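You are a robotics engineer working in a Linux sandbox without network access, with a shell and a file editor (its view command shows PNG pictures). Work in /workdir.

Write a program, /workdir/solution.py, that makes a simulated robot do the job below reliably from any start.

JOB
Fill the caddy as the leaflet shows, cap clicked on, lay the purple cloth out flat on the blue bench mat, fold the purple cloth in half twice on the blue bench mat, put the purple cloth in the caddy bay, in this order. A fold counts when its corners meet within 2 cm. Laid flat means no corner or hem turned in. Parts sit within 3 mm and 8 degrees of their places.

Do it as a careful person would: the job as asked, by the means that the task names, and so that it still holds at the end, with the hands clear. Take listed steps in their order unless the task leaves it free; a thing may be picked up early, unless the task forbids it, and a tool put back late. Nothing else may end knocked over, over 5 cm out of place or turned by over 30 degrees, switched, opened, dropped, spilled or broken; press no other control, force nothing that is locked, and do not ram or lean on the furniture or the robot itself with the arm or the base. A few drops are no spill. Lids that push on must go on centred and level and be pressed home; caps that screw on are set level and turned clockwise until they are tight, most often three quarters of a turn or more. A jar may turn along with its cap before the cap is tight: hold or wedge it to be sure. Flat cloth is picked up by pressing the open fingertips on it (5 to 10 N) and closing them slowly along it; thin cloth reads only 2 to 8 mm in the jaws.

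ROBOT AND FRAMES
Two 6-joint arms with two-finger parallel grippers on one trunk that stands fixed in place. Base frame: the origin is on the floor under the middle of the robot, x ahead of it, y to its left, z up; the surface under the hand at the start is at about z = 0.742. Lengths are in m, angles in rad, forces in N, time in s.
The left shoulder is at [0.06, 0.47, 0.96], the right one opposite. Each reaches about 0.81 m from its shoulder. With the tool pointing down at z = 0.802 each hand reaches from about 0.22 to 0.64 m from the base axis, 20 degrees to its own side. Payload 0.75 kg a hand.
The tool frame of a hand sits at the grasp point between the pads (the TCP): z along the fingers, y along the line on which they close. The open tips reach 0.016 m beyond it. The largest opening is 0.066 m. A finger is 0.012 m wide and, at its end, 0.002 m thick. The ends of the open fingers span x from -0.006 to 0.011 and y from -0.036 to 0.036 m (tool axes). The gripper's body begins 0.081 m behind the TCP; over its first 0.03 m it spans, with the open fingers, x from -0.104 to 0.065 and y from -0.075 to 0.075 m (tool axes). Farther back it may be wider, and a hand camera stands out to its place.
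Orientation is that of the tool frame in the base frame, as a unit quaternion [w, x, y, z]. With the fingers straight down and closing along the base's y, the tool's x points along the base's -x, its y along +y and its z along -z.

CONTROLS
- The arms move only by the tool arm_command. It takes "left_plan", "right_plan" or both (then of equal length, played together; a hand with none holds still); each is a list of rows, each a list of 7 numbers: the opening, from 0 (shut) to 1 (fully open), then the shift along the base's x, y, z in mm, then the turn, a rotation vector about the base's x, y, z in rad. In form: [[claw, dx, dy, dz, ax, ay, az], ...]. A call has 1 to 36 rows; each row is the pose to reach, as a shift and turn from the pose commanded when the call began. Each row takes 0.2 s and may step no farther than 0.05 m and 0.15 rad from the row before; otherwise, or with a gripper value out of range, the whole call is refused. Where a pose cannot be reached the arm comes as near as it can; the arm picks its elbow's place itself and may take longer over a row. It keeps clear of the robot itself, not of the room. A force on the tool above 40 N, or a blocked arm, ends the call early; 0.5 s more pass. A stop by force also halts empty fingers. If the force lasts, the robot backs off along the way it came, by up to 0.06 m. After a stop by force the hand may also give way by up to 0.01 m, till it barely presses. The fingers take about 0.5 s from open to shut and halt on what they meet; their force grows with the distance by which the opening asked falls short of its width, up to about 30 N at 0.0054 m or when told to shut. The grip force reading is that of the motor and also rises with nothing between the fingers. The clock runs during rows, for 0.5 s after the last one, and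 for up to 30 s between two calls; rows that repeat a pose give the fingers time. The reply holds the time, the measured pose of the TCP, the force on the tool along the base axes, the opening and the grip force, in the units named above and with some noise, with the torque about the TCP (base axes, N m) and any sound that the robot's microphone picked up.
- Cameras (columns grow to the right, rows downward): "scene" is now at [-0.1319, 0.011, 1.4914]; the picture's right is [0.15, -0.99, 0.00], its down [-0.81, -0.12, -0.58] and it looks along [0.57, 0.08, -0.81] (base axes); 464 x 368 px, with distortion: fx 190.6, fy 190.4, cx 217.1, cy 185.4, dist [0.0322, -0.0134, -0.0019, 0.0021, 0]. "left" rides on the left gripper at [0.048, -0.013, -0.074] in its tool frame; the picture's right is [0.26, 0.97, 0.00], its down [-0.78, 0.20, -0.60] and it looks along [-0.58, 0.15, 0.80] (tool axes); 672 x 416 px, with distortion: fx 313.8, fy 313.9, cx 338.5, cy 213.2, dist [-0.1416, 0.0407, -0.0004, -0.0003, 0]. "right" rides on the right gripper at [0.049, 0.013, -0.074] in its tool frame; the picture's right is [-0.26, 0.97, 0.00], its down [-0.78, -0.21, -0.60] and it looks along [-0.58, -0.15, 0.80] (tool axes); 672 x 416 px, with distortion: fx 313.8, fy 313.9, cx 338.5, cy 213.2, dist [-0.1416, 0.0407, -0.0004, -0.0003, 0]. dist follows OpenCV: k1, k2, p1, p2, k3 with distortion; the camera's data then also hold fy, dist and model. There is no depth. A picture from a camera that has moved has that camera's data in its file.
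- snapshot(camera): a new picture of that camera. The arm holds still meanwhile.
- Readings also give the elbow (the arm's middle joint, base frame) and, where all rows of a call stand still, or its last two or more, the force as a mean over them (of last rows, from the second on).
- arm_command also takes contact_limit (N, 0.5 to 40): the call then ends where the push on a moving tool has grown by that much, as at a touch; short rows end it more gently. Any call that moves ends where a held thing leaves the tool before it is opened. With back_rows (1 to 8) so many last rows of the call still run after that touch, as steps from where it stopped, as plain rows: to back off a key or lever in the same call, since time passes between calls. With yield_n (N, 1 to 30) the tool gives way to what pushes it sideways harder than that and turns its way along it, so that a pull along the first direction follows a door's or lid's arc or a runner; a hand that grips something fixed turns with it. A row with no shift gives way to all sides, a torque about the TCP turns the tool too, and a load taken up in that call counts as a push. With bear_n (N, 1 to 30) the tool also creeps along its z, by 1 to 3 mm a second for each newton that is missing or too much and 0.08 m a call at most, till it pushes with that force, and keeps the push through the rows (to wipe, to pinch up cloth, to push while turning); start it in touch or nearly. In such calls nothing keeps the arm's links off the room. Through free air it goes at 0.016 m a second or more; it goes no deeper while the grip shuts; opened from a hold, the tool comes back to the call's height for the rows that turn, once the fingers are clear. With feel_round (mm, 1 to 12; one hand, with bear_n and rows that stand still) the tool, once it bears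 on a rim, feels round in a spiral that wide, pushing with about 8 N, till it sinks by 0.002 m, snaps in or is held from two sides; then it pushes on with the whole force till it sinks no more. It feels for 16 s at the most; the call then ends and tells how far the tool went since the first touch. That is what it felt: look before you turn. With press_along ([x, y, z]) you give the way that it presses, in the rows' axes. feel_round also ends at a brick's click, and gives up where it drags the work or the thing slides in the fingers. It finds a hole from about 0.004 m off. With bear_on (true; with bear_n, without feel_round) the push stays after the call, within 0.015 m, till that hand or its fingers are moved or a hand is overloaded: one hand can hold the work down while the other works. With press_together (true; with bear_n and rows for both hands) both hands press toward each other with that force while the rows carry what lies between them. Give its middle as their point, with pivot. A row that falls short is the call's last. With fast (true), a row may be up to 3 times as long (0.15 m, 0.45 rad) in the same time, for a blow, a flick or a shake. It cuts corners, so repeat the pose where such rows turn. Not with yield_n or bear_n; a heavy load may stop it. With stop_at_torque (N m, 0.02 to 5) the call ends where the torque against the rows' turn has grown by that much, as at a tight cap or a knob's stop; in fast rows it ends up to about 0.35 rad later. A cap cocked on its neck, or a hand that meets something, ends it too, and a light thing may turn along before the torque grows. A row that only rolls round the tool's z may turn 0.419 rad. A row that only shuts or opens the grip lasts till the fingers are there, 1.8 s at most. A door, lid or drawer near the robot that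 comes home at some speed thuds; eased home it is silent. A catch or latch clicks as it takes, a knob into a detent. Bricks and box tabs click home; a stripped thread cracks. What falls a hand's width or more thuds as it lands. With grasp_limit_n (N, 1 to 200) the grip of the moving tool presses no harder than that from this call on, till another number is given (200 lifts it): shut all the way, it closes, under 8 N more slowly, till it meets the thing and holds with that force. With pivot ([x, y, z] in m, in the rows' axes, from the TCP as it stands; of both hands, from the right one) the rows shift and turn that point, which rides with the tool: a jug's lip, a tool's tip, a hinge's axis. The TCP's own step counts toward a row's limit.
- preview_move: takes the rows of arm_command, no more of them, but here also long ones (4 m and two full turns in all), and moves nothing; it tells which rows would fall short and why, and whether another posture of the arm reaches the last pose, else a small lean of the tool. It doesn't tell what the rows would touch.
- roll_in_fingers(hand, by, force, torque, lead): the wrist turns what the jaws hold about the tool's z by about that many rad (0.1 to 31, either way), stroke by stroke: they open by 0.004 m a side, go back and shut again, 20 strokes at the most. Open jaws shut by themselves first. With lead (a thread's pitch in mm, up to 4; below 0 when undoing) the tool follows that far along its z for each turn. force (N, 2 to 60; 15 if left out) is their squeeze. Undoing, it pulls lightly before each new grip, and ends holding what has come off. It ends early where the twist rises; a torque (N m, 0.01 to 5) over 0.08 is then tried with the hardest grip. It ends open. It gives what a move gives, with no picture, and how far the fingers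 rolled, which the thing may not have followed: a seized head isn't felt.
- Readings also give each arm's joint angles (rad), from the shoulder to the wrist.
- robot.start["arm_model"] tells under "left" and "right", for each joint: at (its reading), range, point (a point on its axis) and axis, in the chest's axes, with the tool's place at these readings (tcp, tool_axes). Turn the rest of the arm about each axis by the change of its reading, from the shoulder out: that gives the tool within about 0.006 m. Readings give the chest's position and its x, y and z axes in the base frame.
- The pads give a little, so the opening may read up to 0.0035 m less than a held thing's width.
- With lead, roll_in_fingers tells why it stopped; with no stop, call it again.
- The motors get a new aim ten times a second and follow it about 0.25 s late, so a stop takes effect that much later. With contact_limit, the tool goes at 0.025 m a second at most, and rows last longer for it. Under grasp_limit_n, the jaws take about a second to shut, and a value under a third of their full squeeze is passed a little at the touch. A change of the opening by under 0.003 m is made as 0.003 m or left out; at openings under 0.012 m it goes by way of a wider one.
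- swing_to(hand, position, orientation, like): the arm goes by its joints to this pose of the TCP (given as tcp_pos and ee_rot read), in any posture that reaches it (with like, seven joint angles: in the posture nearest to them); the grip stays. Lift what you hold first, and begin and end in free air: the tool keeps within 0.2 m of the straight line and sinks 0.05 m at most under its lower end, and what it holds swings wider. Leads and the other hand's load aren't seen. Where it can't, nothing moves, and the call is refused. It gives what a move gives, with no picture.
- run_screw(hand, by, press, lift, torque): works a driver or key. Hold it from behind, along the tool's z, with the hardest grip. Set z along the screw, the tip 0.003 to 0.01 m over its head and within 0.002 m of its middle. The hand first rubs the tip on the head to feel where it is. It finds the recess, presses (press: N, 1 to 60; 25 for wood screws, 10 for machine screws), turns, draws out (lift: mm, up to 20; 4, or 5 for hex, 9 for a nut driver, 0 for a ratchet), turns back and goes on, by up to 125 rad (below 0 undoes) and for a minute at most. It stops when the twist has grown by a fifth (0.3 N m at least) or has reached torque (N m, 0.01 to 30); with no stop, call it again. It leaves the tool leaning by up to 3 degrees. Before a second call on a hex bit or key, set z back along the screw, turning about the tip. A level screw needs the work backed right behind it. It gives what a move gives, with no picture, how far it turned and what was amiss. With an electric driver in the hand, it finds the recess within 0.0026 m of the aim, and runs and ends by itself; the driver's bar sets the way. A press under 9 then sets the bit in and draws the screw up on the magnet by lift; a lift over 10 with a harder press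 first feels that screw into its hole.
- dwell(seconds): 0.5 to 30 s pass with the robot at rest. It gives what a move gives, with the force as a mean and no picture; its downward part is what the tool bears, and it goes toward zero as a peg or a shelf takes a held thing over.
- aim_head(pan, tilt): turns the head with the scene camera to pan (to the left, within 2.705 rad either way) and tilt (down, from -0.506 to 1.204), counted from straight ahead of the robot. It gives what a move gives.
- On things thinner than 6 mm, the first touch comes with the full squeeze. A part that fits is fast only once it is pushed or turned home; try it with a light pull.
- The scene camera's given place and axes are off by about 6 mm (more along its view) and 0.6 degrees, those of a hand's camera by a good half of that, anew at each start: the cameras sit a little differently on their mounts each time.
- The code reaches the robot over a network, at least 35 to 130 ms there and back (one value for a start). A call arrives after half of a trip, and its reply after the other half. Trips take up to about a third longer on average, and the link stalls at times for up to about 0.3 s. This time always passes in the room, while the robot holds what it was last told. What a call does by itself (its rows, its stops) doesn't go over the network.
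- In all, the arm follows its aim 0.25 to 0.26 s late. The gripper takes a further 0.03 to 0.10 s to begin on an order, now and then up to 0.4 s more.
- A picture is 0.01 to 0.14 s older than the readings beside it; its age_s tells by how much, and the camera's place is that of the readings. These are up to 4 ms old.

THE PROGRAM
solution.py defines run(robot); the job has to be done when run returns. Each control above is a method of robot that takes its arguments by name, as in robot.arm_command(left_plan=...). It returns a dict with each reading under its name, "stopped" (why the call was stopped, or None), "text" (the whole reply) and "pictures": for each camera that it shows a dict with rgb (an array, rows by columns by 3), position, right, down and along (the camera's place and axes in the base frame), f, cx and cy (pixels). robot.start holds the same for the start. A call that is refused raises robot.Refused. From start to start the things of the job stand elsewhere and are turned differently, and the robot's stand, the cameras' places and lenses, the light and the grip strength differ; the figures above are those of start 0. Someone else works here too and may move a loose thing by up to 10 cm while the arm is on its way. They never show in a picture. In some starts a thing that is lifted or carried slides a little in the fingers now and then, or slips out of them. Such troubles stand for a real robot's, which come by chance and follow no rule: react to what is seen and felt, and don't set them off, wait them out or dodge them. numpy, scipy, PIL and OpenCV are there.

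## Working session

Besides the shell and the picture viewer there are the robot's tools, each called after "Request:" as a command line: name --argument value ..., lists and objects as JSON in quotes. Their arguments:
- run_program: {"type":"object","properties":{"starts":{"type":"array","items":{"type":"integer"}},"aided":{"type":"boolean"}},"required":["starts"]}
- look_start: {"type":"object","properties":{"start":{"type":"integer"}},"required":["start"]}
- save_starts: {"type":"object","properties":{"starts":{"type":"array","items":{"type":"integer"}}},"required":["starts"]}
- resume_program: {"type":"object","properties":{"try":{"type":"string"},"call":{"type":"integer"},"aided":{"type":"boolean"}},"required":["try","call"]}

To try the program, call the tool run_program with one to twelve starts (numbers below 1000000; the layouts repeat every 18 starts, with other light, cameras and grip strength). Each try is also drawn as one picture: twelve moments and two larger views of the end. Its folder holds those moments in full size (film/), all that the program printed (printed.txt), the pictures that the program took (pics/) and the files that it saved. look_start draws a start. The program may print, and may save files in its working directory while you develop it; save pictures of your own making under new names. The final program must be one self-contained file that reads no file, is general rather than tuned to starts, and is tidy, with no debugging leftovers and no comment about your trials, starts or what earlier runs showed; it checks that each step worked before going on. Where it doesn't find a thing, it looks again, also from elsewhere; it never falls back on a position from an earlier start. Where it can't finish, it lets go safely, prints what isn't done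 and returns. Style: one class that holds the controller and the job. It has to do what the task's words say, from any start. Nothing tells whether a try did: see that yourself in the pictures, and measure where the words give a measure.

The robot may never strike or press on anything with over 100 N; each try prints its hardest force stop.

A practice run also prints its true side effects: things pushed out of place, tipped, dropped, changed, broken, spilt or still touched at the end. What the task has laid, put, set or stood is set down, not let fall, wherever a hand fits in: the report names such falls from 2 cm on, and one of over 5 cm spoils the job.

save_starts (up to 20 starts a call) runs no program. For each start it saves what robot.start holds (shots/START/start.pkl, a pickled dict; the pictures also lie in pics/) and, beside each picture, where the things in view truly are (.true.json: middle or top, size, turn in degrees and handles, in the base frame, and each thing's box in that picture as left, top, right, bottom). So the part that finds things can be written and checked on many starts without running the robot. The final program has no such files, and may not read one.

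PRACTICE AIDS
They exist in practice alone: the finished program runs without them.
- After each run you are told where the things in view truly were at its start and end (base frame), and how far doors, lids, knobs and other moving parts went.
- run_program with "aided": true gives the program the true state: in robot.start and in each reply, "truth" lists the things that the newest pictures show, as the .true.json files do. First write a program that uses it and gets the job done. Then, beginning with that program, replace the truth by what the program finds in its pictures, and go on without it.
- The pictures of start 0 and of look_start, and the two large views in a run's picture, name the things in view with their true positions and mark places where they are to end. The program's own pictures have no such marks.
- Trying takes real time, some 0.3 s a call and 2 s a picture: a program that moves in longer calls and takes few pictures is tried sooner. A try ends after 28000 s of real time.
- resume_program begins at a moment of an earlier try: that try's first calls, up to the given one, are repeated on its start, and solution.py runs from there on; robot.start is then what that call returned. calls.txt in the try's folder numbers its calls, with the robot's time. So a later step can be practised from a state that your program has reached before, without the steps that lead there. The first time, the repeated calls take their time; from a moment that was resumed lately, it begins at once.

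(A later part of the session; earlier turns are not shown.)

```bash
cd /workdir; ls; ls src dev runs; cat src/10_geom.py
```

```text
dev
log.txt
pics
runs
shots
solution.py
src
start0
dev:
base.py
cal1.py
cal2.py
cal3.py
cal4.py
cal5.py
cal6.py
col1.py
e1.py
e2.py
e3.py
finger.pkl
fr1.py
kin.py
off.py
poses.pkl
t1.py
t2.py
view.py

runs:
002_start16
003_start16
004_start10
004_start16
004_start3
005_start12

src:
10_geom.py
20_vision.py
40_robot.py
"""Fill the cleaning caddy, then spread the purple cloth, fold it twice and stow it."""
from types import SimpleNamespace

import cv2
import numpy as np
from scipy.ndimage import gaussian_filter1d, map_coordinates
from scipy.spatial.transform import Rotation

SIDES = ("left", "right")
UP = np.array([0.0, 0.0, 1.0])

# The bench and its things (m). The caddy's x axis points from its bay to its sockets.
BENCH = 0.742
MAT_HALF = np.array([0.29, 0.34])
CADDY_HALF = np.array([0.135, 0.100])
RIM_HEIGHT, FOAM_HEIGHT, FLOOR_HEIGHT = 0.030, 0.028, 0.004
FOAM_NEAR, FOAM_FAR, FOAM_SIDE = 0.067, 0.130, 0.096
SOCKETS = {"bottle": (0.098, 0.060, 0.0155), "tube": (0.098, 0.0, 0.0115), "brush": (0.098, -0.060, 0.0085)}
LEAFLET_HALF, LEAFLET_TOP = 0.21, np.array([0.134, 0.265])

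# The robot.
JOINTS = [0, 1, 3, 4, 5, 6]
DEAD_BAND = np.array([0.003, 0.011, 0.010, 0.003, 0.004, 0.003])
OPENING = 0.066
FINGER_EDGE = np.array([[13.1, 11.8, -8.0], [8.3, 0.5, 16.8], [-1.6, 0.1, 15.6], [-17.7, 4.4, -30.0]]) / 1000
FINGER_BULK = np.array([[8.3, 2.5, 16.8], [8.3, 0, 16.8], [-1.6, 0, 15.6], [-1.6, 2.5, 15.6], [-25, 6, -50],
                        [16, 5, -50], [15, 19, -21], [15, 40, -30], [15, 50, -48], [-22, 50, -48]]) / 1000
ARM_ERRORS = np.r_[0.025, 0.02, 0.025, 0.06, 0.04, 0.06, 0.04, 0.05, 0.04, [0.0015] * 3, [0.004] * 3]
POSE_NOISE = np.r_[[0.0012] * 3, [0.004] * 3]


class Trouble(Exception):
    """A step could not be done."""


# ---------------------------------------------------------------- geometry

def unit(vectors):
    vectors = np.asarray(vectors, float)
    return vectors / np.maximum(np.linalg.norm(vectors, axis=-1, keepdims=True), 1e-12)


def turn(vector):
    """The rotation matrix of a rotation vector."""
    return cv2.Rodrigues(np.array(vector, float))[0]


def frame(position=(0, 0, 0), axes=np.eye(3)):
    pose = np.eye(4)
    pose[:3, :3], pose[:3, 3] = axes, position
    return pose


def flat_frame(place):
    """The frame of a thing that stands on the bench at (x, y, yaw)."""
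    return frame((place[0], place[1], BENCH), turn(UP * place[2]))


def carry(pose, points):
    return np.asarray(points, float) @ pose[:3, :3].T + pose[:3, 3]


def nudge(pose, change):
    """Shift a pose, and turn it about its own origin, both along the base's axes."""
    return frame(pose[:3, 3] + change[:3], turn(change[3:]) @ pose[:3, :3])


def shifted(pose, shift):
    return frame(pose[:3, 3] + shift, pose[:3, :3])


def difference(start, end):
    """The change that nudges one pose to another."""
    return np.r_[end[:3, 3] - start[:3, 3], Rotation.from_matrix(end[:3, :3] @ start[:3, :3].T).as_rotvec()]


def tool_pose(position, heading=0.0, lean=0.0, roll=0.0):
    """Fingers down and leaning out towards a heading, then rolled about their own axis."""
    return frame(position, turn(UP * heading) @ turn((0, -lean, 0)) @ turn(UP * roll) @ np.diag([-1.0, 1.0, -1.0]))


def slopes(function, at, step=1e-5):
    """A function's value, and its derivatives along the last axis."""
    value = function(at)
    return value, np.stack([(function(at + step * axis) - value) / step for axis in np.eye(len(at))], -1)


def chain(arm, angles):
    """The tool's pose and the arm's Jacobian at these joint angles."""
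    pose, points, axes = np.eye(4), [], []
    for point, axis, angle in zip(arm.points, arm.axes, angles - arm.home):
        points.append(carry(pose, point))
        axes.append(pose[:3, :3] @ axis)
        swing = turn(axis * angle)
        pose = pose @ frame(point - swing @ point, swing)
    pose = pose @ arm.home_pose
    return pose, np.vstack([np.cross(axes, pose[:3, 3] - np.array(points)).T, np.transpose(axes)])


def bent_chain(arm, angles, errors):
    """The tool's pose with the joints' offsets and their sag under the arm's weight."""
    true_angles = angles + errors[:6]
    true_angles[[1, 2, 4]] -= errors[6:9] * chain(arm, angles)[1][2, [1, 2, 4]]
    return chain(arm, true_angles)


def joint_angles(arm, pose, guess, errors=np.zeros(9)):
    """The angles that bring the tool nearest to a pose, and by how much they miss it."""
    angles = np.array(guess, float)
    for _ in range(40):
        reached, jacobian = bent_chain(arm, angles, errors)
        miss = difference(reached, pose)
        if np.abs(miss).max() < 2e-5:
            break
        step = np.linalg.solve(jacobian.T @ jacobian + 1e-4 * np.eye(6), jacobian.T @ miss)
        angles = np.clip(angles + step * min(1.0, 0.3 / max(np.abs(step).max(), 1e-9)), *arm.limits.T)
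    return angles, np.linalg.norm(miss[:3]) + 0.1 * np.linalg.norm(miss[3:])
```

```bash
cd /workdir; cat src/20_vision.py
```

```text
# ---------------------------------------------------------------- pictures

def project(view, points, pose=None):
    """The pixels of points; those beside or behind the camera land far outside the picture."""
    pose = view.pose if pose is None else pose
    local = (np.asarray(points, float) - pose[:3, 3]) @ pose[:3, :3]
    flat = local[..., :2] / np.maximum(local[..., 2:], 1e-4)
    flat = flat * np.minimum(1.0, 2.2 / np.maximum(np.linalg.norm(flat, axis=-1, keepdims=True), 1e-9))
    x, y = flat[..., 0], flat[..., 1]
    k1, k2, p1, p2, k3 = view.distortion
    r2 = x * x + y * y
    radial = 1 + r2 * (k1 + r2 * (k2 + r2 * k3))
    bent = np.stack([x * radial + 2 * p1 * x * y + p2 * (r2 + 2 * x * x),
                     y * radial + 2 * p2 * x * y + p1 * (r2 + 2 * y * y)], -1)
    return bent * view.focal + view.centre


def sample(image, pixels):
    """An image's values between its pixels, zero outside."""
    grid = pixels.reshape(-1, pixels.shape[-2], 2).astype(np.float32)
    values = cv2.remap(image, grid, None, cv2.INTER_LINEAR, borderValue=0)
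    return values.reshape(pixels.shape[:-1] + image.shape[2:])


def ramp(values, low, high):
    return np.clip((values - low) / (high - low), 0, 1)


def colour_maps(rgb):
    """How much each pixel looks like each of the job's colours, from 0 to 1."""
    red, green, blue = np.moveaxis(np.log(rgb + 8), -1, 0)
    value = rgb.max(-1)
    cool, leafy = blue - red, green - (red + blue) / 2
    grey = ramp(np.abs(cool), 0.42, 0.28) * ramp(np.abs(leafy), 0.16, 0.09)
    return {
        "mat": ramp(cool, 0.33, 0.48) * ramp(leafy, -0.20, -0.12) * ramp(leafy, 0.14, 0.07) * ramp(value, 30, 45),
        "purple": ramp(leafy, -0.10, -0.18) * ramp(blue - green, 0.15, 0.3) * ramp(red - green, -0.12, -0.02),
        "azure": ramp(cool, 0.6, 0.85) * ramp(leafy, 0.05, 0.13),
        "green": ramp(leafy, 0.2, 0.35) * ramp(green - blue, 0.1, 0.25),
        "orange": ramp(-cool, 0.55, 0.85) * ramp(green - blue, 0.15, 0.35),
        "light": grey * ramp(value, 65, 95),
        "dark": grey * ramp(value, 105, 80),
    }


def segment(start, end, spacing, trim=0.0):
    """Points along an edge, and its direction at each."""
    start, end = np.array(start, float), np.array(end, float)
    length = np.linalg.norm(end - start)
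    shares = np.linspace(trim / length, 1 - trim / length, max(int(length / spacing), 2))
    return start + shares[:, None] * (end - start), np.tile(unit(end - start), (len(shares), 1))


def join_edges(pieces):
    """One outline from (points, directions, colour) pieces; the colour lies on the left of each direction."""
    return SimpleNamespace(points=np.vstack([piece[0] for piece in pieces]),
                           directions=np.vstack([piece[1] for piece in pieces]),
                           colours=np.concatenate([[piece[2]] * len(piece[0]) for piece in pieces]))


def rectangle_sides(low, high):
    """A rectangle's sides, anticlockwise, with their outward normals."""
    corners = np.array([high, (low[0], high[1]), low, (high[0], low[1])])
    return zip(corners, np.roll(corners, -1, 0), np.array([(0, 1), (-1, 0), (0, -1), (1, 0)]))


def mat_edges():
    return join_edges([(*segment((*start, 0), (*end, 0), 0.015, 0.02), "mat")
                       for start, end, _ in rectangle_sides(-MAT_HALF, MAT_HALF)])


def caddy_edges(eye):
    """The caddy's outline and that of its foam block, as seen from a point in its frame."""
    pieces = []
    for start, end, outward in rectangle_sides(-CADDY_HALF, CADDY_HALF):
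        height = 0.0 if (eye[:2] - start) @ outward > 0 else RIM_HEIGHT
        pieces.append((*segment((*end, height), (*start, height), 0.007, 0.012), "mat"))
    for start, end, outward in rectangle_sides((FOAM_NEAR, -FOAM_SIDE), (FOAM_FAR, FOAM_SIDE)):
        height = RIM_HEIGHT if (eye[:2] - start) @ outward > 0 else FOAM_HEIGHT
        pieces.append((*segment((*start, height), (*end, height), 0.006, 0.007), "dark"))
    for x, y, radius in SOCKETS.values():
        angles = np.arctan2(y - eye[1], x - eye[0]) + np.linspace(-1.3, 1.3, 9)
        radial = np.c_[np.cos(angles), np.sin(angles), 0 * angles]
        pieces.append((radial * radius + (x, y, FOAM_HEIGHT), np.cross(UP, radial), "dark"))
    return join_edges(pieces)


def finger_edges(gap):
    """The fingers' outline in the tool's frame."""
    corners, pieces = FINGER_EDGE + (0, gap / 2, 0), []
    for side in (1, -1):
        for index, spacing in enumerate((0.002, 0.0025, 0.0025)):
            points, directions = segment(*corners[index:index + 2] * (1, side, 1), spacing, 0.002)
            pieces.append((points, directions * side, "dark"))
    return join_edges(pieces)


def finger_mask(view, mount, gap, margin):
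    """1 where a hand camera sees past its own fingers."""
    hidden = np.zeros(view.rgb.shape[:2], np.uint8)
    for side in (1, -1):
        corners = (FINGER_BULK + (0, gap / 2, 0)) * (1, side, 1)
        shares = np.linspace(0, 1, 9)[:, None, None, None]
        points = (corners[:, None] * shares + corners[None] * (1 - shares)).reshape(-1, 3)
        cv2.fillConvexPoly(hidden, cv2.convexHull(project(view, points, mount).astype(np.int32)), 1)
    return 1 - cv2.dilate(hidden, np.ones((2 * margin + 1,) * 2, np.uint8)).astype(np.float32)


def edge_profiles(view, pixels, normals, colours, reach):
    """How strongly the picture shows each edge at offsets along its normal, which points to its colour."""
    offsets = np.arange(-reach - 2.5, reach + 2.51, 0.5)
    lines = pixels[:, None] + normals[:, None] * offsets[:, None]
    rgb, clear = sample(view.rgb, lines), sample(view.clear, lines)
    step = np.linalg.norm(rgb[:, 6:-4] - rgb[:, 4:-6], axis=-1)
    gate = np.zeros(lines.shape[:2], np.float32)
    for colour in set(colours):
        gate[colours == colour] = sample(view.maps[colour], lines[colours == colour])
    return offsets[5:-5], step, gate[:, 10:] * (np.minimum(clear[:, 10:], clear[:, :-10]) > 0.99)


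def fit_edges(view, place, colours, spread, noise=1.0):
    """Fit parameters of a known spread so that an outline lies on the picture's edges.

    place(parameters) gives the pixels of the outline's points and of points just ahead of them.
    """
    weights, random = np.linalg.inv(spread), np.random.default_rng(0)
    scale, found = np.linalg.cholesky(spread), np.zeros(len(spread))

    def linearised():
        pixels, ahead = place(found)
        along = unit(ahead - pixels)
        normals = np.c_[along[:, 1], -along[:, 0]]
        return pixels, normals, np.einsum("ni,nij->nj", normals, slopes(lambda x: place(x)[0], found)[1])

    pixels, normals, gains = linearised()
    in_view = sample(view.clear, pixels) > 0.5
    doubt = np.percentile(np.linalg.norm(gains @ scale, axis=1)[in_view], 80) if in_view.any() else 0.0
    share = 1.0
    while doubt * share > 1.5:
        offsets, step, gate = edge_profiles(view, pixels, normals, colours, np.ceil(3.5 * doubt * share))
        blur = max(doubt * share * 0.3, 1.5)
        votes = np.tanh(gaussian_filter1d(np.tanh(step / 25) ** 2 * gate, blur, axis=1) * blur)
        tries = random.standard_normal((3000, len(found))) @ scale.T * share * random.uniform(0, 1.4, (3000, 1))
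        index = np.clip(np.rint((tries @ gains.T - offsets[0]) * 2).astype(int), 0, len(offsets) - 1)
        cost = np.einsum("ni,ij,nj->n", found + tries, weights, found + tries)
        found = found + tries[np.argmax(votes[np.arange(len(pixels)), index].sum(1) - 0.15 * cost)]
        pixels, normals, gains = linearised()
        share *= 0.4
    for reach in (4, 3, 2):
        offsets, step, gate = edge_profiles(view, pixels, normals, colours, reach)
        rows = np.arange(len(pixels))
        peak = np.clip(np.argmax(step * gate * np.exp(-(offsets / reach) ** 2 / 2), 1), 1, len(offsets) - 2)
        before, top, after = step[rows, peak - 1], step[rows, peak], step[rows, peak + 1]
        misses = offsets[peak] + np.clip((before - after) / np.minimum(before - 2 * top + after, -1e-6), -2, 2) / 4
        trust = ramp(top, 5, 14) * (gate[rows, peak] > 0.4) * (top >= 0.9 * np.maximum(before, after))
        change = np.zeros(len(found))
        for _ in range(6):
            heed = trust / (1 + ((misses - gains @ change) / (0.3 * reach)) ** 2) ** 2
            information = weights + gains.T @ (gains * heed[:, None]) / noise ** 2
            change = np.linalg.solve(information, gains.T @ (heed * misses) / noise ** 2 - weights @ found)
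        found = found + change
        pixels, normals, gains = linearised()
    return SimpleNamespace(found=found, spread=np.linalg.inv(information), heed=heed, pixels=pixels,
                           in_view=sample(view.clear, pixels) > 0.5)


def outline_pixels(view, edges, pose, camera=None):
    return (project(view, carry(pose, edges.points), camera),
            project(view, carry(pose, edges.points + 1e-4 * edges.directions), camera))


def ground_grid(low, high, cell, height=BENCH):
    """Points on a level plane; rows go along x, columns along y."""
    x, y = np.meshgrid(np.arange(low[0], high[0], cell), np.arange(low[1], high[1], cell), indexing="ij")
    return np.stack([x, y, np.full_like(x, height)], -1)


def best_placement(view, patches, yaws, height=BENCH):
    """Where on the bench a pattern of (low, high, {colour: weight}) rectangles fits best."""
    cell = 0.005
    grid = ground_grid((0.1, -0.9), (1.0, 0.7), cell, height)
    pixels = project(view, grid)
    radius = int(max(np.linalg.norm(corner) for patch in patches for corner in patch[:2]) / cell) + 1
    offsets = ground_grid((-radius * cell,) * 2, ((radius + 0.5) * cell,) * 2, cell, 0.0)
    best = (-np.inf, None)
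    for yaw in yaws:
        local, score = (offsets @ turn(UP * yaw))[..., :2], 0.0
        for colour in {colour for patch in patches for colour in patch[2]}:
            kernel = sum(weights.get(colour, 0) * np.all((local >= low) & (local <= high), -1)
                         for low, high, weights in patches)
            score = score + cv2.filter2D(sample(view.maps[colour], pixels), -1, kernel.astype(np.float32),
                                         borderType=cv2.BORDER_CONSTANT)
        if score.max() > best[0]:
            best = score.max(), np.r_[grid[np.unravel_index(score.argmax(), score.shape)][:2], yaw]
    return best[0] * cell ** 2, best[1]
```

```bash
cd /workdir; cat src/40_robot.py; cat dev/base.py dev/off.py dev/view.py
```

```text
class CaddyJob:
    """The controller of both arms, and the job."""

    # ------------------------------------------------------------ state and readings

    def __init__(self, robot):
        self.robot = robot
        self.reading = robot.start
        self.arms = {side: self.make_arm(side) for side in SIDES}
        self.slots = {"left": slice(0, 15), "right": slice(15, 30), "mat": slice(30, 33), "caddy": slice(33, 36)}
        self.belief = np.zeros(36)
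        self.doubt = None
        self.leaflet = None

    def make_arm(self, side):
        start = self.robot.start
        model, chest = start["arm_model"][side], np.array(start["chest position"])
        arm = SimpleNamespace(
            home=np.array(model["at"])[JOINTS], points=np.array(model["point"])[JOINTS] + chest,
            axes=unit(np.array(model["axis"])[JOINTS]), limits=np.array(model["range"])[JOINTS],
            home_pose=frame(model["tcp"] + chest, Rotation.from_matrix(np.transpose(model["tool_axes"])).as_matrix()),
            grip=1.0)
        arm.angles, arm.command = arm.home.copy(), arm.home.copy()
        arm.given_mount = arm.mount = np.linalg.inv(arm.home_pose) @ self.camera_pose(start["pictures"][side])
        return arm

    @staticmethod
    def camera_pose(picture):
        axes = np.c_[picture["right"], picture["down"], picture["along"]]
        return frame(picture["position"], Rotation.from_matrix(axes).as_matrix())

    def take_reading(self, reply):
        self.reading = reply
        for side, arm in self.arms.items():
            angles = np.array(reply[side + "_joint angles"])[JOINTS]
            pose, jacobian = chain(arm, angles)
            arm.angles = angles + np.linalg.pinv(jacobian[:3]) @ (reply[side + "_tcp_pos"] - pose[:3, 3])

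    def tool(self, side):
        """Where the tool truly is."""
        return bent_chain(self.arms[side], self.arms[side].angles, self.belief[self.slots[side]])[0]

    def gap(self, side):
        return self.reading[side + "_finger_gap"]

    def landmark(self, name):
        return flat_frame(self.belief[self.slots[name]])

    # ------------------------------------------------------------ motion

    def angles_for(self, side, pose, guess=None):
        arm = self.arms[side]
        return joint_angles(arm, pose, arm.angles if guess is None else guess, self.belief[self.slots[side]])

    def send(self, commands, grips, **options):
        """Play joint commands as rows."""
        for first in range(0, len(next(iter(commands.values()))), 36):
            plans = {}
            for side, path in commands.items():
                arm = self.arms[side]
                origin = chain(arm, arm.command)[0]
                plans[side + "_plan"] = [
                    [float(value) for value in (grip, *difference(origin, chain(arm, angles)[0]) * ([1000] * 3 + [1] * 3))]
                    for angles, grip in zip(path[first:first + 36], grips[side][first:])]
                arm.command, arm.grip = path[first:first + 36][-1], plans[side + "_plan"][-1][0]
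            self.take_reading(self.robot.arm_command(**plans, **options))
            if self.reading["stopped"] or "short" in self.reading["text"]:
                for side in commands:
                    self.arms[side].command = self.arms[side].angles.copy()
                return False
        return True

    def move(self, paths, step=0.03, grips=None, free=True, lead=1.0, rest=0, **options):
        """Take the tools through true poses, leading each joint by its friction's dead band."""
        commands, leads = {side: [] for side in paths}, {}
        reached = {side: (self.tool(side), self.arms[side].angles) for side in paths}
        for side in paths:
            leads[side] = np.clip(self.arms[side].command - self.arms[side].angles, -DEAD_BAND, DEAD_BAND)
        pushing = {side: np.zeros(6, bool) for side in paths}
        for goals in zip(*paths.values()):
            changes = {side: difference(reached[side][0], goal) for side, goal in zip(paths, goals)}
            count = max(int(np.ceil(max(np.linalg.norm(change[:3]) / step, np.linalg.norm(change[3:]) / 0.1, 1e-6)))
                        for change in changes.values())
            for side, goal in zip(paths, goals):
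                start, angles = reached[side]
                for index in range(count):
                    last = angles
                    angles = self.angles_for(side, nudge(start, changes[side] * (index + 1) / count), last)[0]
                    pushing[side] = np.abs(angles - last) > 0.0004
                    leads[side] = np.where(pushing[side], np.sign(angles - last) * DEAD_BAND * lead, leads[side])
                    commands[side].append(angles + leads[side])
                reached[side] = goal, angles
        for side in paths:
            commands[side] += commands[side][-1:] * rest
        count = len(next(iter(commands.values())))
        grips = {side: [(grips or {}).get(side, self.arms[side].grip)] * count for side in paths}
        done = self.send(commands, grips, **options)
        for side in paths if done and free else ():
            arm = self.arms[side]
            slack = np.clip(arm.command - arm.angles, -DEAD_BAND, DEAD_BAND)
            arm.command = arm.angles + np.where(pushing[side], leads[side], slack)
        return done

    def go(self, side, *poses, grip=None, **options):
        return self.move({side: poses}, grips=None if grip is None else {side: grip}, **options)

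    def set_grip(self, side, grip, **options):
        return self.send({side: [self.arms[side].command]}, {side: [grip]}, **options)

    # ------------------------------------------------------------ looking

    def snapshot(self, camera):
        picture = self.robot.snapshot(camera=camera)["pictures"][camera]
        return self.make_view(camera, picture)

    def make_view(self, camera, picture):
        rgb = cv2.GaussianBlur(picture["rgb"].astype(np.float32), (0, 0), 0.7)
        view = SimpleNamespace(camera=camera, rgb=rgb, maps=colour_maps(rgb), pose=self.camera_pose(picture),
                               focal=np.array([picture["f"], picture.get("fy", picture["f"])]),
                               centre=np.array([picture["cx"], picture["cy"]]),
                               distortion=picture.get("dist", np.zeros(5)), clear=np.ones(rgb.shape[:2], np.float32))
        if camera in SIDES:
            view.angles, view.gap = self.arms[camera].angles, self.gap(camera)
        return view

    def fit_mount(self, side, views):
        """Find how the camera sits on its hand from the outline of the open fingers."""
        arm, edges = self.arms[side], finger_edges(views[0].gap)
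        brightest = SimpleNamespace(**vars(views[0]))
        brightest.rgb = np.max([view.rgb for view in views], 0)
        brightest.maps = colour_maps(brightest.rgb)

        def mount(change):
            return arm.given_mount @ nudge(np.eye(4), change)
        fit = fit_edges(brightest, lambda change: outline_pixels(brightest, edges, np.eye(4), mount(change)),
                        edges.colours, np.diag([0.003, 0.003, 0.007, 0.005, 0.005, 0.005]) ** 2, 0.5)
        arm.mount = mount(fit.found)
        return fit

    def register(self, view):
        """Correct a hand picture's pose, and the belief about arm, mat and caddy, by the edges it shows."""
        side, arm = view.camera, self.arms[view.camera]
        view.clear = finger_mask(view, arm.mount, view.gap, 4)

        def tool_at(errors):
            return bent_chain(arm, view.angles, errors)[0] @ nudge(np.eye(4), errors[9:])
        errors = self.belief[self.slots[side]]
        tool = tool_at(errors)
        link = np.zeros((12, 36))
        link[:6, self.slots[side]] = slopes(lambda values: difference(tool, tool_at(values)), errors)[1]
        link[6:, 30:] = np.eye(6)
        spread = link @ self.doubt @ link.T + np.diag(np.r_[POSE_NOISE, np.zeros(6)] ** 2)
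        mat = mat_edges()
        caddy = caddy_edges(carry(np.linalg.inv(self.landmark("caddy")) @ tool, arm.mount[:3, 3]))

        def place(change):
            camera, places = nudge(tool, change[:6]) @ arm.mount, self.belief[30:] + change[6:]
            return np.concatenate([outline_pixels(view, mat, flat_frame(places[:3]), camera),
                                   outline_pixels(view, caddy, flat_frame(places[3:]), camera)], 1)
        fit = fit_edges(view, place, np.r_[mat.colours, caddy.colours], spread)
        gain = self.doubt @ link.T @ np.linalg.inv(spread)
        self.belief = self.belief + gain @ fit.found
        self.doubt = self.doubt - gain @ (spread - fit.spread) @ gain.T
        view.tool = nudge(tool, fit.found[:6])
        view.pose = view.tool @ arm.mount
        return fit

    def find_landmarks(self, view):
        """The mat, the caddy and the leaflet, roughly, from the head's picture."""
        band, (x, y) = 0.03, MAT_HALF
        _, mat = best_placement(view, [((-x, -y), (x, y), {"mat": 3}), ((-x - band, -y - band), (x + band, y + band), {"mat": -2})],
                                np.radians(np.arange(-20, 21, 2)))
        x, y = CADDY_HALF
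        _, caddy = best_placement(view, [((-x, -y), (FOAM_NEAR, y), {"light": 1, "mat": -2}),
                                         ((FOAM_NEAR, -y), (x, y), {"dark": 2, "light": -1, "mat": -2}),
                                         ((-x - 0.02, -y - 0.02), (x + 0.02, y + 0.02), {"mat": 1})],
                                  np.radians(np.arange(-40, 41, 2)), BENCH + RIM_HEIGHT)
        edges = [mat_edges(), caddy_edges(carry(np.linalg.inv(flat_frame(caddy)), view.pose[:3, 3]))]
        places = []
        for place, outline in zip((mat, caddy), edges):
            fit = fit_edges(view, lambda change: outline_pixels(view, outline, flat_frame(place + change)),
                            outline.colours, np.diag([0.01, 0.01, 0.03]) ** 2)
            places.append((place + fit.found, fit.heed.sum()))
        return places

    def forget_errors(self):
        """Doubt the arms and the landmarks as much as before the first hand picture."""
        self.doubt = np.diag(np.r_[ARM_ERRORS, ARM_ERRORS, [0.004, 0.004, 0.015] * 2] ** 2)
        for axis in (30, 31):
            self.doubt[np.ix_([axis, axis + 3], [axis, axis + 3])] += 0.010 ** 2
import numpy as np, cv2, pickle, time
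from scipy.spatial.transform import Rotation as Rot
np.set_printoptions(precision=4,suppress=True,linewidth=200)
def q2R(q): return Rot.from_quat([q[1],q[2],q[3],q[0]]).as_matrix()
def rv2R(v): return Rot.from_rotvec(v).as_matrix()
def R2rv(R): return Rot.from_matrix(R).as_rotvec()
DOWN=np.diag([-1.,1,-1])
def ori(yaw=0,tilt=0):
    return rv2R([0,0,yaw])@rv2R([0,-tilt,0])@DOWN
class Rec:
    def __init__(s,robot):
        s.robot=robot; s.log=[('start',{},robot.start)]; s.start=robot.start; s.Refused=robot.Refused
    def __getattr__(s,name):
        def f(**kw):
            t=time.time()
            r=getattr(s.robot,name)(**kw); r['wall']=time.time()-t
            s.log.append((name,kw,r)); return r
        return f
    def save(s): pickle.dump(s.log,open('log.pkl','wb'))
class C:
    def __init__(s,robot):
        s.r=Rec(robot); s.last=robot.start
        if 'left_tcp_pos' not in s.last: s.last=s.r.dwell(seconds=0.5)
        s.g={h:(1. if s.last[h+'_finger_gap']>0.06 else 0.) for h in('left','right')}
        s.truth=robot.start.get('truth')
    def pose(s,h): return np.array(s.last[h+'_tcp_pos']),q2R(s.last[h+'_ee_rot'])
    def extra(s):
        keys=('clock','left_','right_','chest','head pan')
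        return ' | '.join(l for l in s.last['text'].split('\n') if not l.startswith(keys) and 'joints allow' not in l)
    def rep(s,h,tag=''):
        L=s.last
        print(f"#{len(s.r.log)-1} t={L['clock']} {tag} {h} p={L[h+'_tcp_pos']} F={L[h+'_contact_force']} gap={L[h+'_finger_gap']} gf={L[h+'_finger_force']} stop={L['stopped']} wall={L['wall']:.1f} {s.extra()}")
    def rows(s,h,p,R,step=0.04,n=None):
        p0,R0=s.pose(h); p=np.array(p,float)
        rv=R2rv(R@R0.T) if R is not None else np.zeros(3); d=p-p0
        n=n or int(max(np.linalg.norm(d)/step,np.linalg.norm(rv)/0.12))+1
        return [[float(x) for x in [s.g[h],*(d*1000*(i+1)/n),*(rv*(i+1)/n)]] for i in range(n)]
    def go(s,h,p,R=None,step=0.04,**kw):
        s.last=s.r.arm_command(**{h+'_plan':s.rows(h,p,R,step)},**kw)
        e=np.degrees(R2rv(s.pose(h)[1]@R.T)).round(1) if R is not None else ''
        s.rep(h,f'go {np.array(p)} err {((s.pose(h)[0]-p)*1000).round(1)} {e}')
    def go2(s,pl,Rl,pr,Rr,step=0.04,**kw):
        n=max(len(s.rows('left',pl,Rl,step)),len(s.rows('right',pr,Rr,step)))
        s.last=s.r.arm_command(left_plan=s.rows('left',pl,Rl,n=n),right_plan=s.rows('right',pr,Rr,n=n),**kw)
        s.rep('left','go2');s.rep('right','go2')
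    def cmd(s,h,rows,**kw):
        rows=[[float(x) for x in r] for r in rows]
        s.g[h]=rows[-1][0]
        s.last=s.r.arm_command(**{h+'_plan':rows},**kw); s.rep(h,'cmd')
    def grip(s,h,g,**kw): s.cmd(h,[[g,0,0,0,0,0,0]],**kw)
    def snap(s,c):
        r=s.r.snapshot(camera=c); s.truth=r.get('truth'); print(f'#{len(s.r.log)-1} snap',c)
        return r['pictures'][c]
    def thing(s,name):
        for t in s.truth or []:
            if t['name']==name: return t
    def cloth(s):
        t=s.thing('purple cloth')
        if t: print('   cloth',t.get('own_corners'),'open',t.get('lies_open'),{k:v for k,v in t.items() if k not in('name','own_corners','lies_open','box','corners')})
        return t
_f=open('log.txt','w'); _print=print
def print(*a,**k): _print(*a,**k,file=_f,flush=True)
def run(robot):
    c=C(robot)
    try: main(c)
    finally: c.r.save()
import sys,glob,pickle,json,time; sys.path.insert(0,'/workdir/dev')
from view import load,sheet,rgb as getrgb
exec(''.join(open(f).read() for f in sorted(glob.glob('/workdir/src/*.py'))))
np.set_printoptions(precision=4,suppress=True,linewidth=200)
def views_of(job,log):
    for k,(n,kw,r) in enumerate(log):
        if 'left_tcp_pos' in r: job.take_reading(r)
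        if n=='snapshot':
            for c,p in r['pictures'].items():
                p=dict(p,rgb=getrgb(p)); v=job.make_view(c,p); v.k=k; v.truth=r.get('truth'); v.raw=p['rgb']; yield v
def draw(v,fit=None,scale=1):
    im=cv2.resize(v.raw[...,::-1].copy(),None,fx=scale,fy=scale,interpolation=cv2.INTER_CUBIC)
    if fit is not None:
        for u,h,iv in zip(fit.pixels,fit.heed,fit.in_view):
            if iv: cv2.circle(im,tuple(((u+0.5)*scale-0.5).round().astype(int).tolist()),1,(0,255,0) if h>0.4 else (0,0,255),-1)
    return im
import sys,pickle,cv2,numpy as np,glob
def load(run,start='*'):
    d=sorted(glob.glob(f'/workdir/runs/{int(run):03d}_start{start}'))[0]
    return pickle.load(open(d+'/log.pkl','rb'))
def rgb(p):
    a=p['rgb']
    if isinstance(a,bytes): a=cv2.imdecode(np.frombuffer(a,np.uint8),1)[:,:,::-1].copy()
    return a
def sheet(ims,cols,out,w=None):
    H=max(i.shape[0] for i in ims);W=max(i.shape[1] for i in ims)
    rows=(len(ims)+cols-1)//cols
    S=np.zeros((rows*H,cols*W,3),np.uint8)
    for k,i in enumerate(ims):
        S[k//cols*H:k//cols*H+i.shape[0],k%cols*W:k%cols*W+i.shape[1]]=i
    if w: S=cv2.resize(S,None,fx=w/S.shape[1],fy=w/S.shape[1],interpolation=cv2.INTER_AREA if w<S.shape[1] else cv2.INTER_CUBIC)
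    cv2.imwrite(out,S)
if __name__=='__main__':
    log=load(*sys.argv[1].split(':')); sel=sys.argv[2] if len(sys.argv)>2 else 'all'
    cols=int(sys.argv[3]) if len(sys.argv)>3 else 4
    w=int(sys.argv[4]) if len(sys.argv)>4 else 1800
    ims=[]
    for k,(n,kw,r) in enumerate(log):
        if k==0: continue
        for c,p in r.get('pictures',{}).items():
            ok=sel=='all' or sel==c
            for part in sel.split(','):
                if part[0].isdigit():
                    a=part.split('-'); ok|=int(a[0])<=k<=int(a[-1])
            if not ok: continue
            im=rgb(p)[:,:,::-1].copy()
            if c!='scene': im=cv2.rotate(im,cv2.ROTATE_180)
            else: im=cv2.resize(im[20:260,40:428],(672,416),interpolation=cv2.INTER_CUBIC)
            cv2.putText(im,f'{k} {c}',(5,25),0,0.9,(0,255,255),2)
            ims.append(im)
    sheet(ims,cols,'/workdir/pics/a.png',w)
```

```bash
cd /workdir; cat dev/t2.py; cat dev/e2.py; cat dev/e3.py; cat shots/0/pics/*scene.true.json | head -c 3000; ls shots/0/pics; ls runs/004_start16
```

```text
from off import *
P=pickle.load(open('/workdir/dev/poses.pkl','rb'))
ims=[]; out=[]
for st in (16,10,3):
    log=load(4,st); job=CaddyJob(SimpleNamespace(start=log[0][2]))
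    mat=np.array([t for t in log[0][2]['truth'] if t['name']=='blue bench mat'][0]['top'])*[1,1,0]; true=np.r_[mat,mat+[-0.12,-0.185,0]]
    V=list(views_of(job,log)); L=job.find_landmarks(V[0]); job.belief[30:]=np.r_[L[0][0],L[1][0]]
    print(st,((job.belief[30:]-true)*1000).round(1))
    for h in SIDES: job.fit_mount(h,[v for v in V if v.camera==h and v.gap>0.064][:4])
    job.forget_errors()
    for v in V[1:4]+V[27:30]: job.register(v)
    job.forget_errors()
    for n,v in enumerate(V[1:4]+V[27:30]+V[4:27]+V[30:]):
        t=time.time(); arm=job.arms[v.camera]; e=job.belief[job.slots[v.camera]]; pred=bent_chain(arm,v.angles,e)[0]@nudge(np.eye(4),e[9:])
        f=job.register(v); d=[d for d in P if d['st']==st and d['k']==v.k][0]
        if n%3==0 or n<6: print(v.k,v.camera,'innov',(f.found[:6]*1000).round(1),'vs old',(difference(frame(d['t'],d['R']),v.pose)*1000).round(1),int(f.heed.sum()),f.in_view.sum(),((job.belief[30:]-true)*1000).round(1),round(time.time()-t,2))
        out.append(f.found[:6]) if n>8 else 0
    print((job.belief[:15]*1000).round(1),(job.belief[15:30]*1000).round(1),sep='\n')
print(np.std(out,0)*1000)
def main(c):
    rng=np.random.default_rng(1)
    mat=np.array(c.thing('blue bench mat')['top']); cad=mat+[-0.12,-0.185,0.02]
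    A={h:Arm(c.r.start,h) for h in('left','right')}
    c.go('left',[0.3,0.4,1.05],DOWN)
    c.go('right',[0.33,-0.55,1.05],DOWN)
    c.snap('scene')
    for h,N in(('right',26),('left',14)):
        k=0
        while k<N:
            yaw=rng.uniform(-0.7,0.9) if h=='right' else rng.uniform(-1.3,0.2); tilt=rng.uniform(-0.4,0.6)
            R=rv2R(rng.normal(0,0.08,3))@ori(yaw,tilt)
            look=R@[-0.58,0,0.8]; tgt=cad+np.r_[rng.normal(0,0.04,2),0]+([0.04,0,0] if h=='right' else [0,0.15,0])
            z=rng.uniform(0.88,1.02)
            if look[2]>-0.35: continue
            cam=tgt+look*(z+0.07-tgt[2])/look[2]; p=cam-R@[0.048,0,-0.074]
            if p[0]<0.26 or p[0]>mat[0]-0.02 or p[2]<0.88 or (p[0]<0.3 and p[2]<0.96): continue
            if p[1]>cad[1]+0.1 and p[0]>mat[0]-0.1: continue
            q,e=A[h].ik(p,R,np.array(c.last[h+'_joint angles'])[A[h].J])
            if e>1e-3 or q[2]<0.5: continue
            if k%4==3: c.g[h]=float(rng.choice([0,0.3,0.5,0.75]))
            else: c.g[h]=1.
            c.go(h,p,R); c.snap(h); k+=1
        c.go(h,[0.33,-0.55 if h=='right' else 0.4,1.05],DOWN)
def main(c):
    h='right'
    c.go('left',[0.3,0.45,1.05],DOWN)
    c.go(h,[0.45,-0.3,0.9],ori(0.3,0.5))
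    p0=c.pose(h)[0]; tot=np.zeros(3)
    def step(d,n=1,**kw):
        nonlocal tot
        tot=tot+d
        c.last=c.r.arm_command(right_plan=[[1.,*map(float,d),0.,0.,0.]]*n,**kw)
        print(d,n,'cmd',tot,'got',((c.pose(h)[0]-p0)*1000).round(1),c.last[h+'_contact_force'],c.last['clock'],c.last['stopped'])
    step([0,0,0],3); step([0,0,0],10)
    for ax in range(3):
        e=np.eye(3)[ax]
        for d in [1]*5+[-1]*8+[3,3,-3]: step(e*d)
    for d in ([0,0,20],[0,0,-20],[20,0,0],[-20,0,0],[0,20,0],[0,-20,0],[0,0,20],[0,0,-20]): step(np.array(d)); step([0,0,0],3)
    for hand,sg in(('right',-1),('left',1)):
        c.go(hand,[0.33,sg*0.15,0.85],DOWN)
        for yaw,tilt in((0,0),(0,-0.4),(0,0.4),(-sg*1.57,0),(-sg*1.57,0.5),(-sg*0.8,0.5)):
            R=ori(yaw,tilt); p,R0=c.pose(hand); rv=R2rv(R@R0.T)
            rows=[[1.,*((np.array([x,sg*0.1,0.76])-p)*1000),*rv] for x in np.arange(0.33,0.12,-0.02)]
            r=c.r.preview_move(**{hand+'_plan':[[float(v) for v in r] for r in rows]}); print(hand,yaw,tilt,r['text'])
        c.go(hand,[0.3,sg*0.45,1.05],DOWN)
    print({k:v for k,v in r.items()})
{"time_s": 0.0, "things": [{"name": "screen cleaner bottle", "centre": [0.642, -0.187, 0.791], "size": [0.03, 0.03, 0.098], "yaw": -162.0, "tilt": 0, "foot_top_z": [0.742, 0.84], "box": [272, 142, 281, 157]}, {"name": "swab tube", "centre": [0.524, -0.137, 0.784], "size": [0.024, 0.024, 0.084], "yaw": 7.0, "tilt": 0, "foot_top_z": [0.742, 0.826], "box": [263, 157, 272, 172]}, {"name": "dust brush", "centre": [0.622, -0.36, 0.793], "size": [0.018, 0.018, 0.103], "yaw": -84.0, "tilt": 0, "foot_top_z": [0.742, 0.845], "box": [307, 145, 319, 162]}, {"name": "spray cap", "centre": [0.526, -0.056, 0.756], "size": [0.025, 0.025, 0.028], "yaw": 154.0, "tilt": 0, "foot_top_z": [0.742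, 0.77], "box": [247, 163, 253, 170]}, {"name": "purple cloth", "centre": [0.463, 0.302, 0.757], "corners": [[0.394, 0.194, 0.751], [0.451, 0.177, 0.755], [0.58, 0.312, 0.741], [0.442, 0.393, 0.753]], "top_z": 0.8, "own_corners": [[0.501, 0.352, 0.741], [0.418, 0.321, 0.741], [0.394, 0.194, 0.751], [0.58, 0.312, 0.741]], "lies_open": 0.27, "box": [159, 153, 202, 182]}, {"name": "blue bench mat", "top": [0.555, -0.1, 0.742], "size": [0.68, 0.58], "yaw": -90.0}, {"name": "caddy bay", "top": [0.401, -0.285, 0.746], "size": [0.194, 0.194], "yaw": -90.0}, {"name": "cleaning caddy", "centre": [0.435, -0.285, 0.757], "size": [0.2, 0.27, 0.03], "yaw": -90.0, "tilt": 0, "foot_top_z": [0.742, 0.772], "box": [275, 161, 328, 216]}]}000_left.json
000_left.png
000_left.true.json
000_right.json
000_right.png
000_right.true.json
000_scene.json
000_scene.png
000_scene.true.json
calls.txt
film
film.png
log.pkl
pics
printed.txt
solution.py
```

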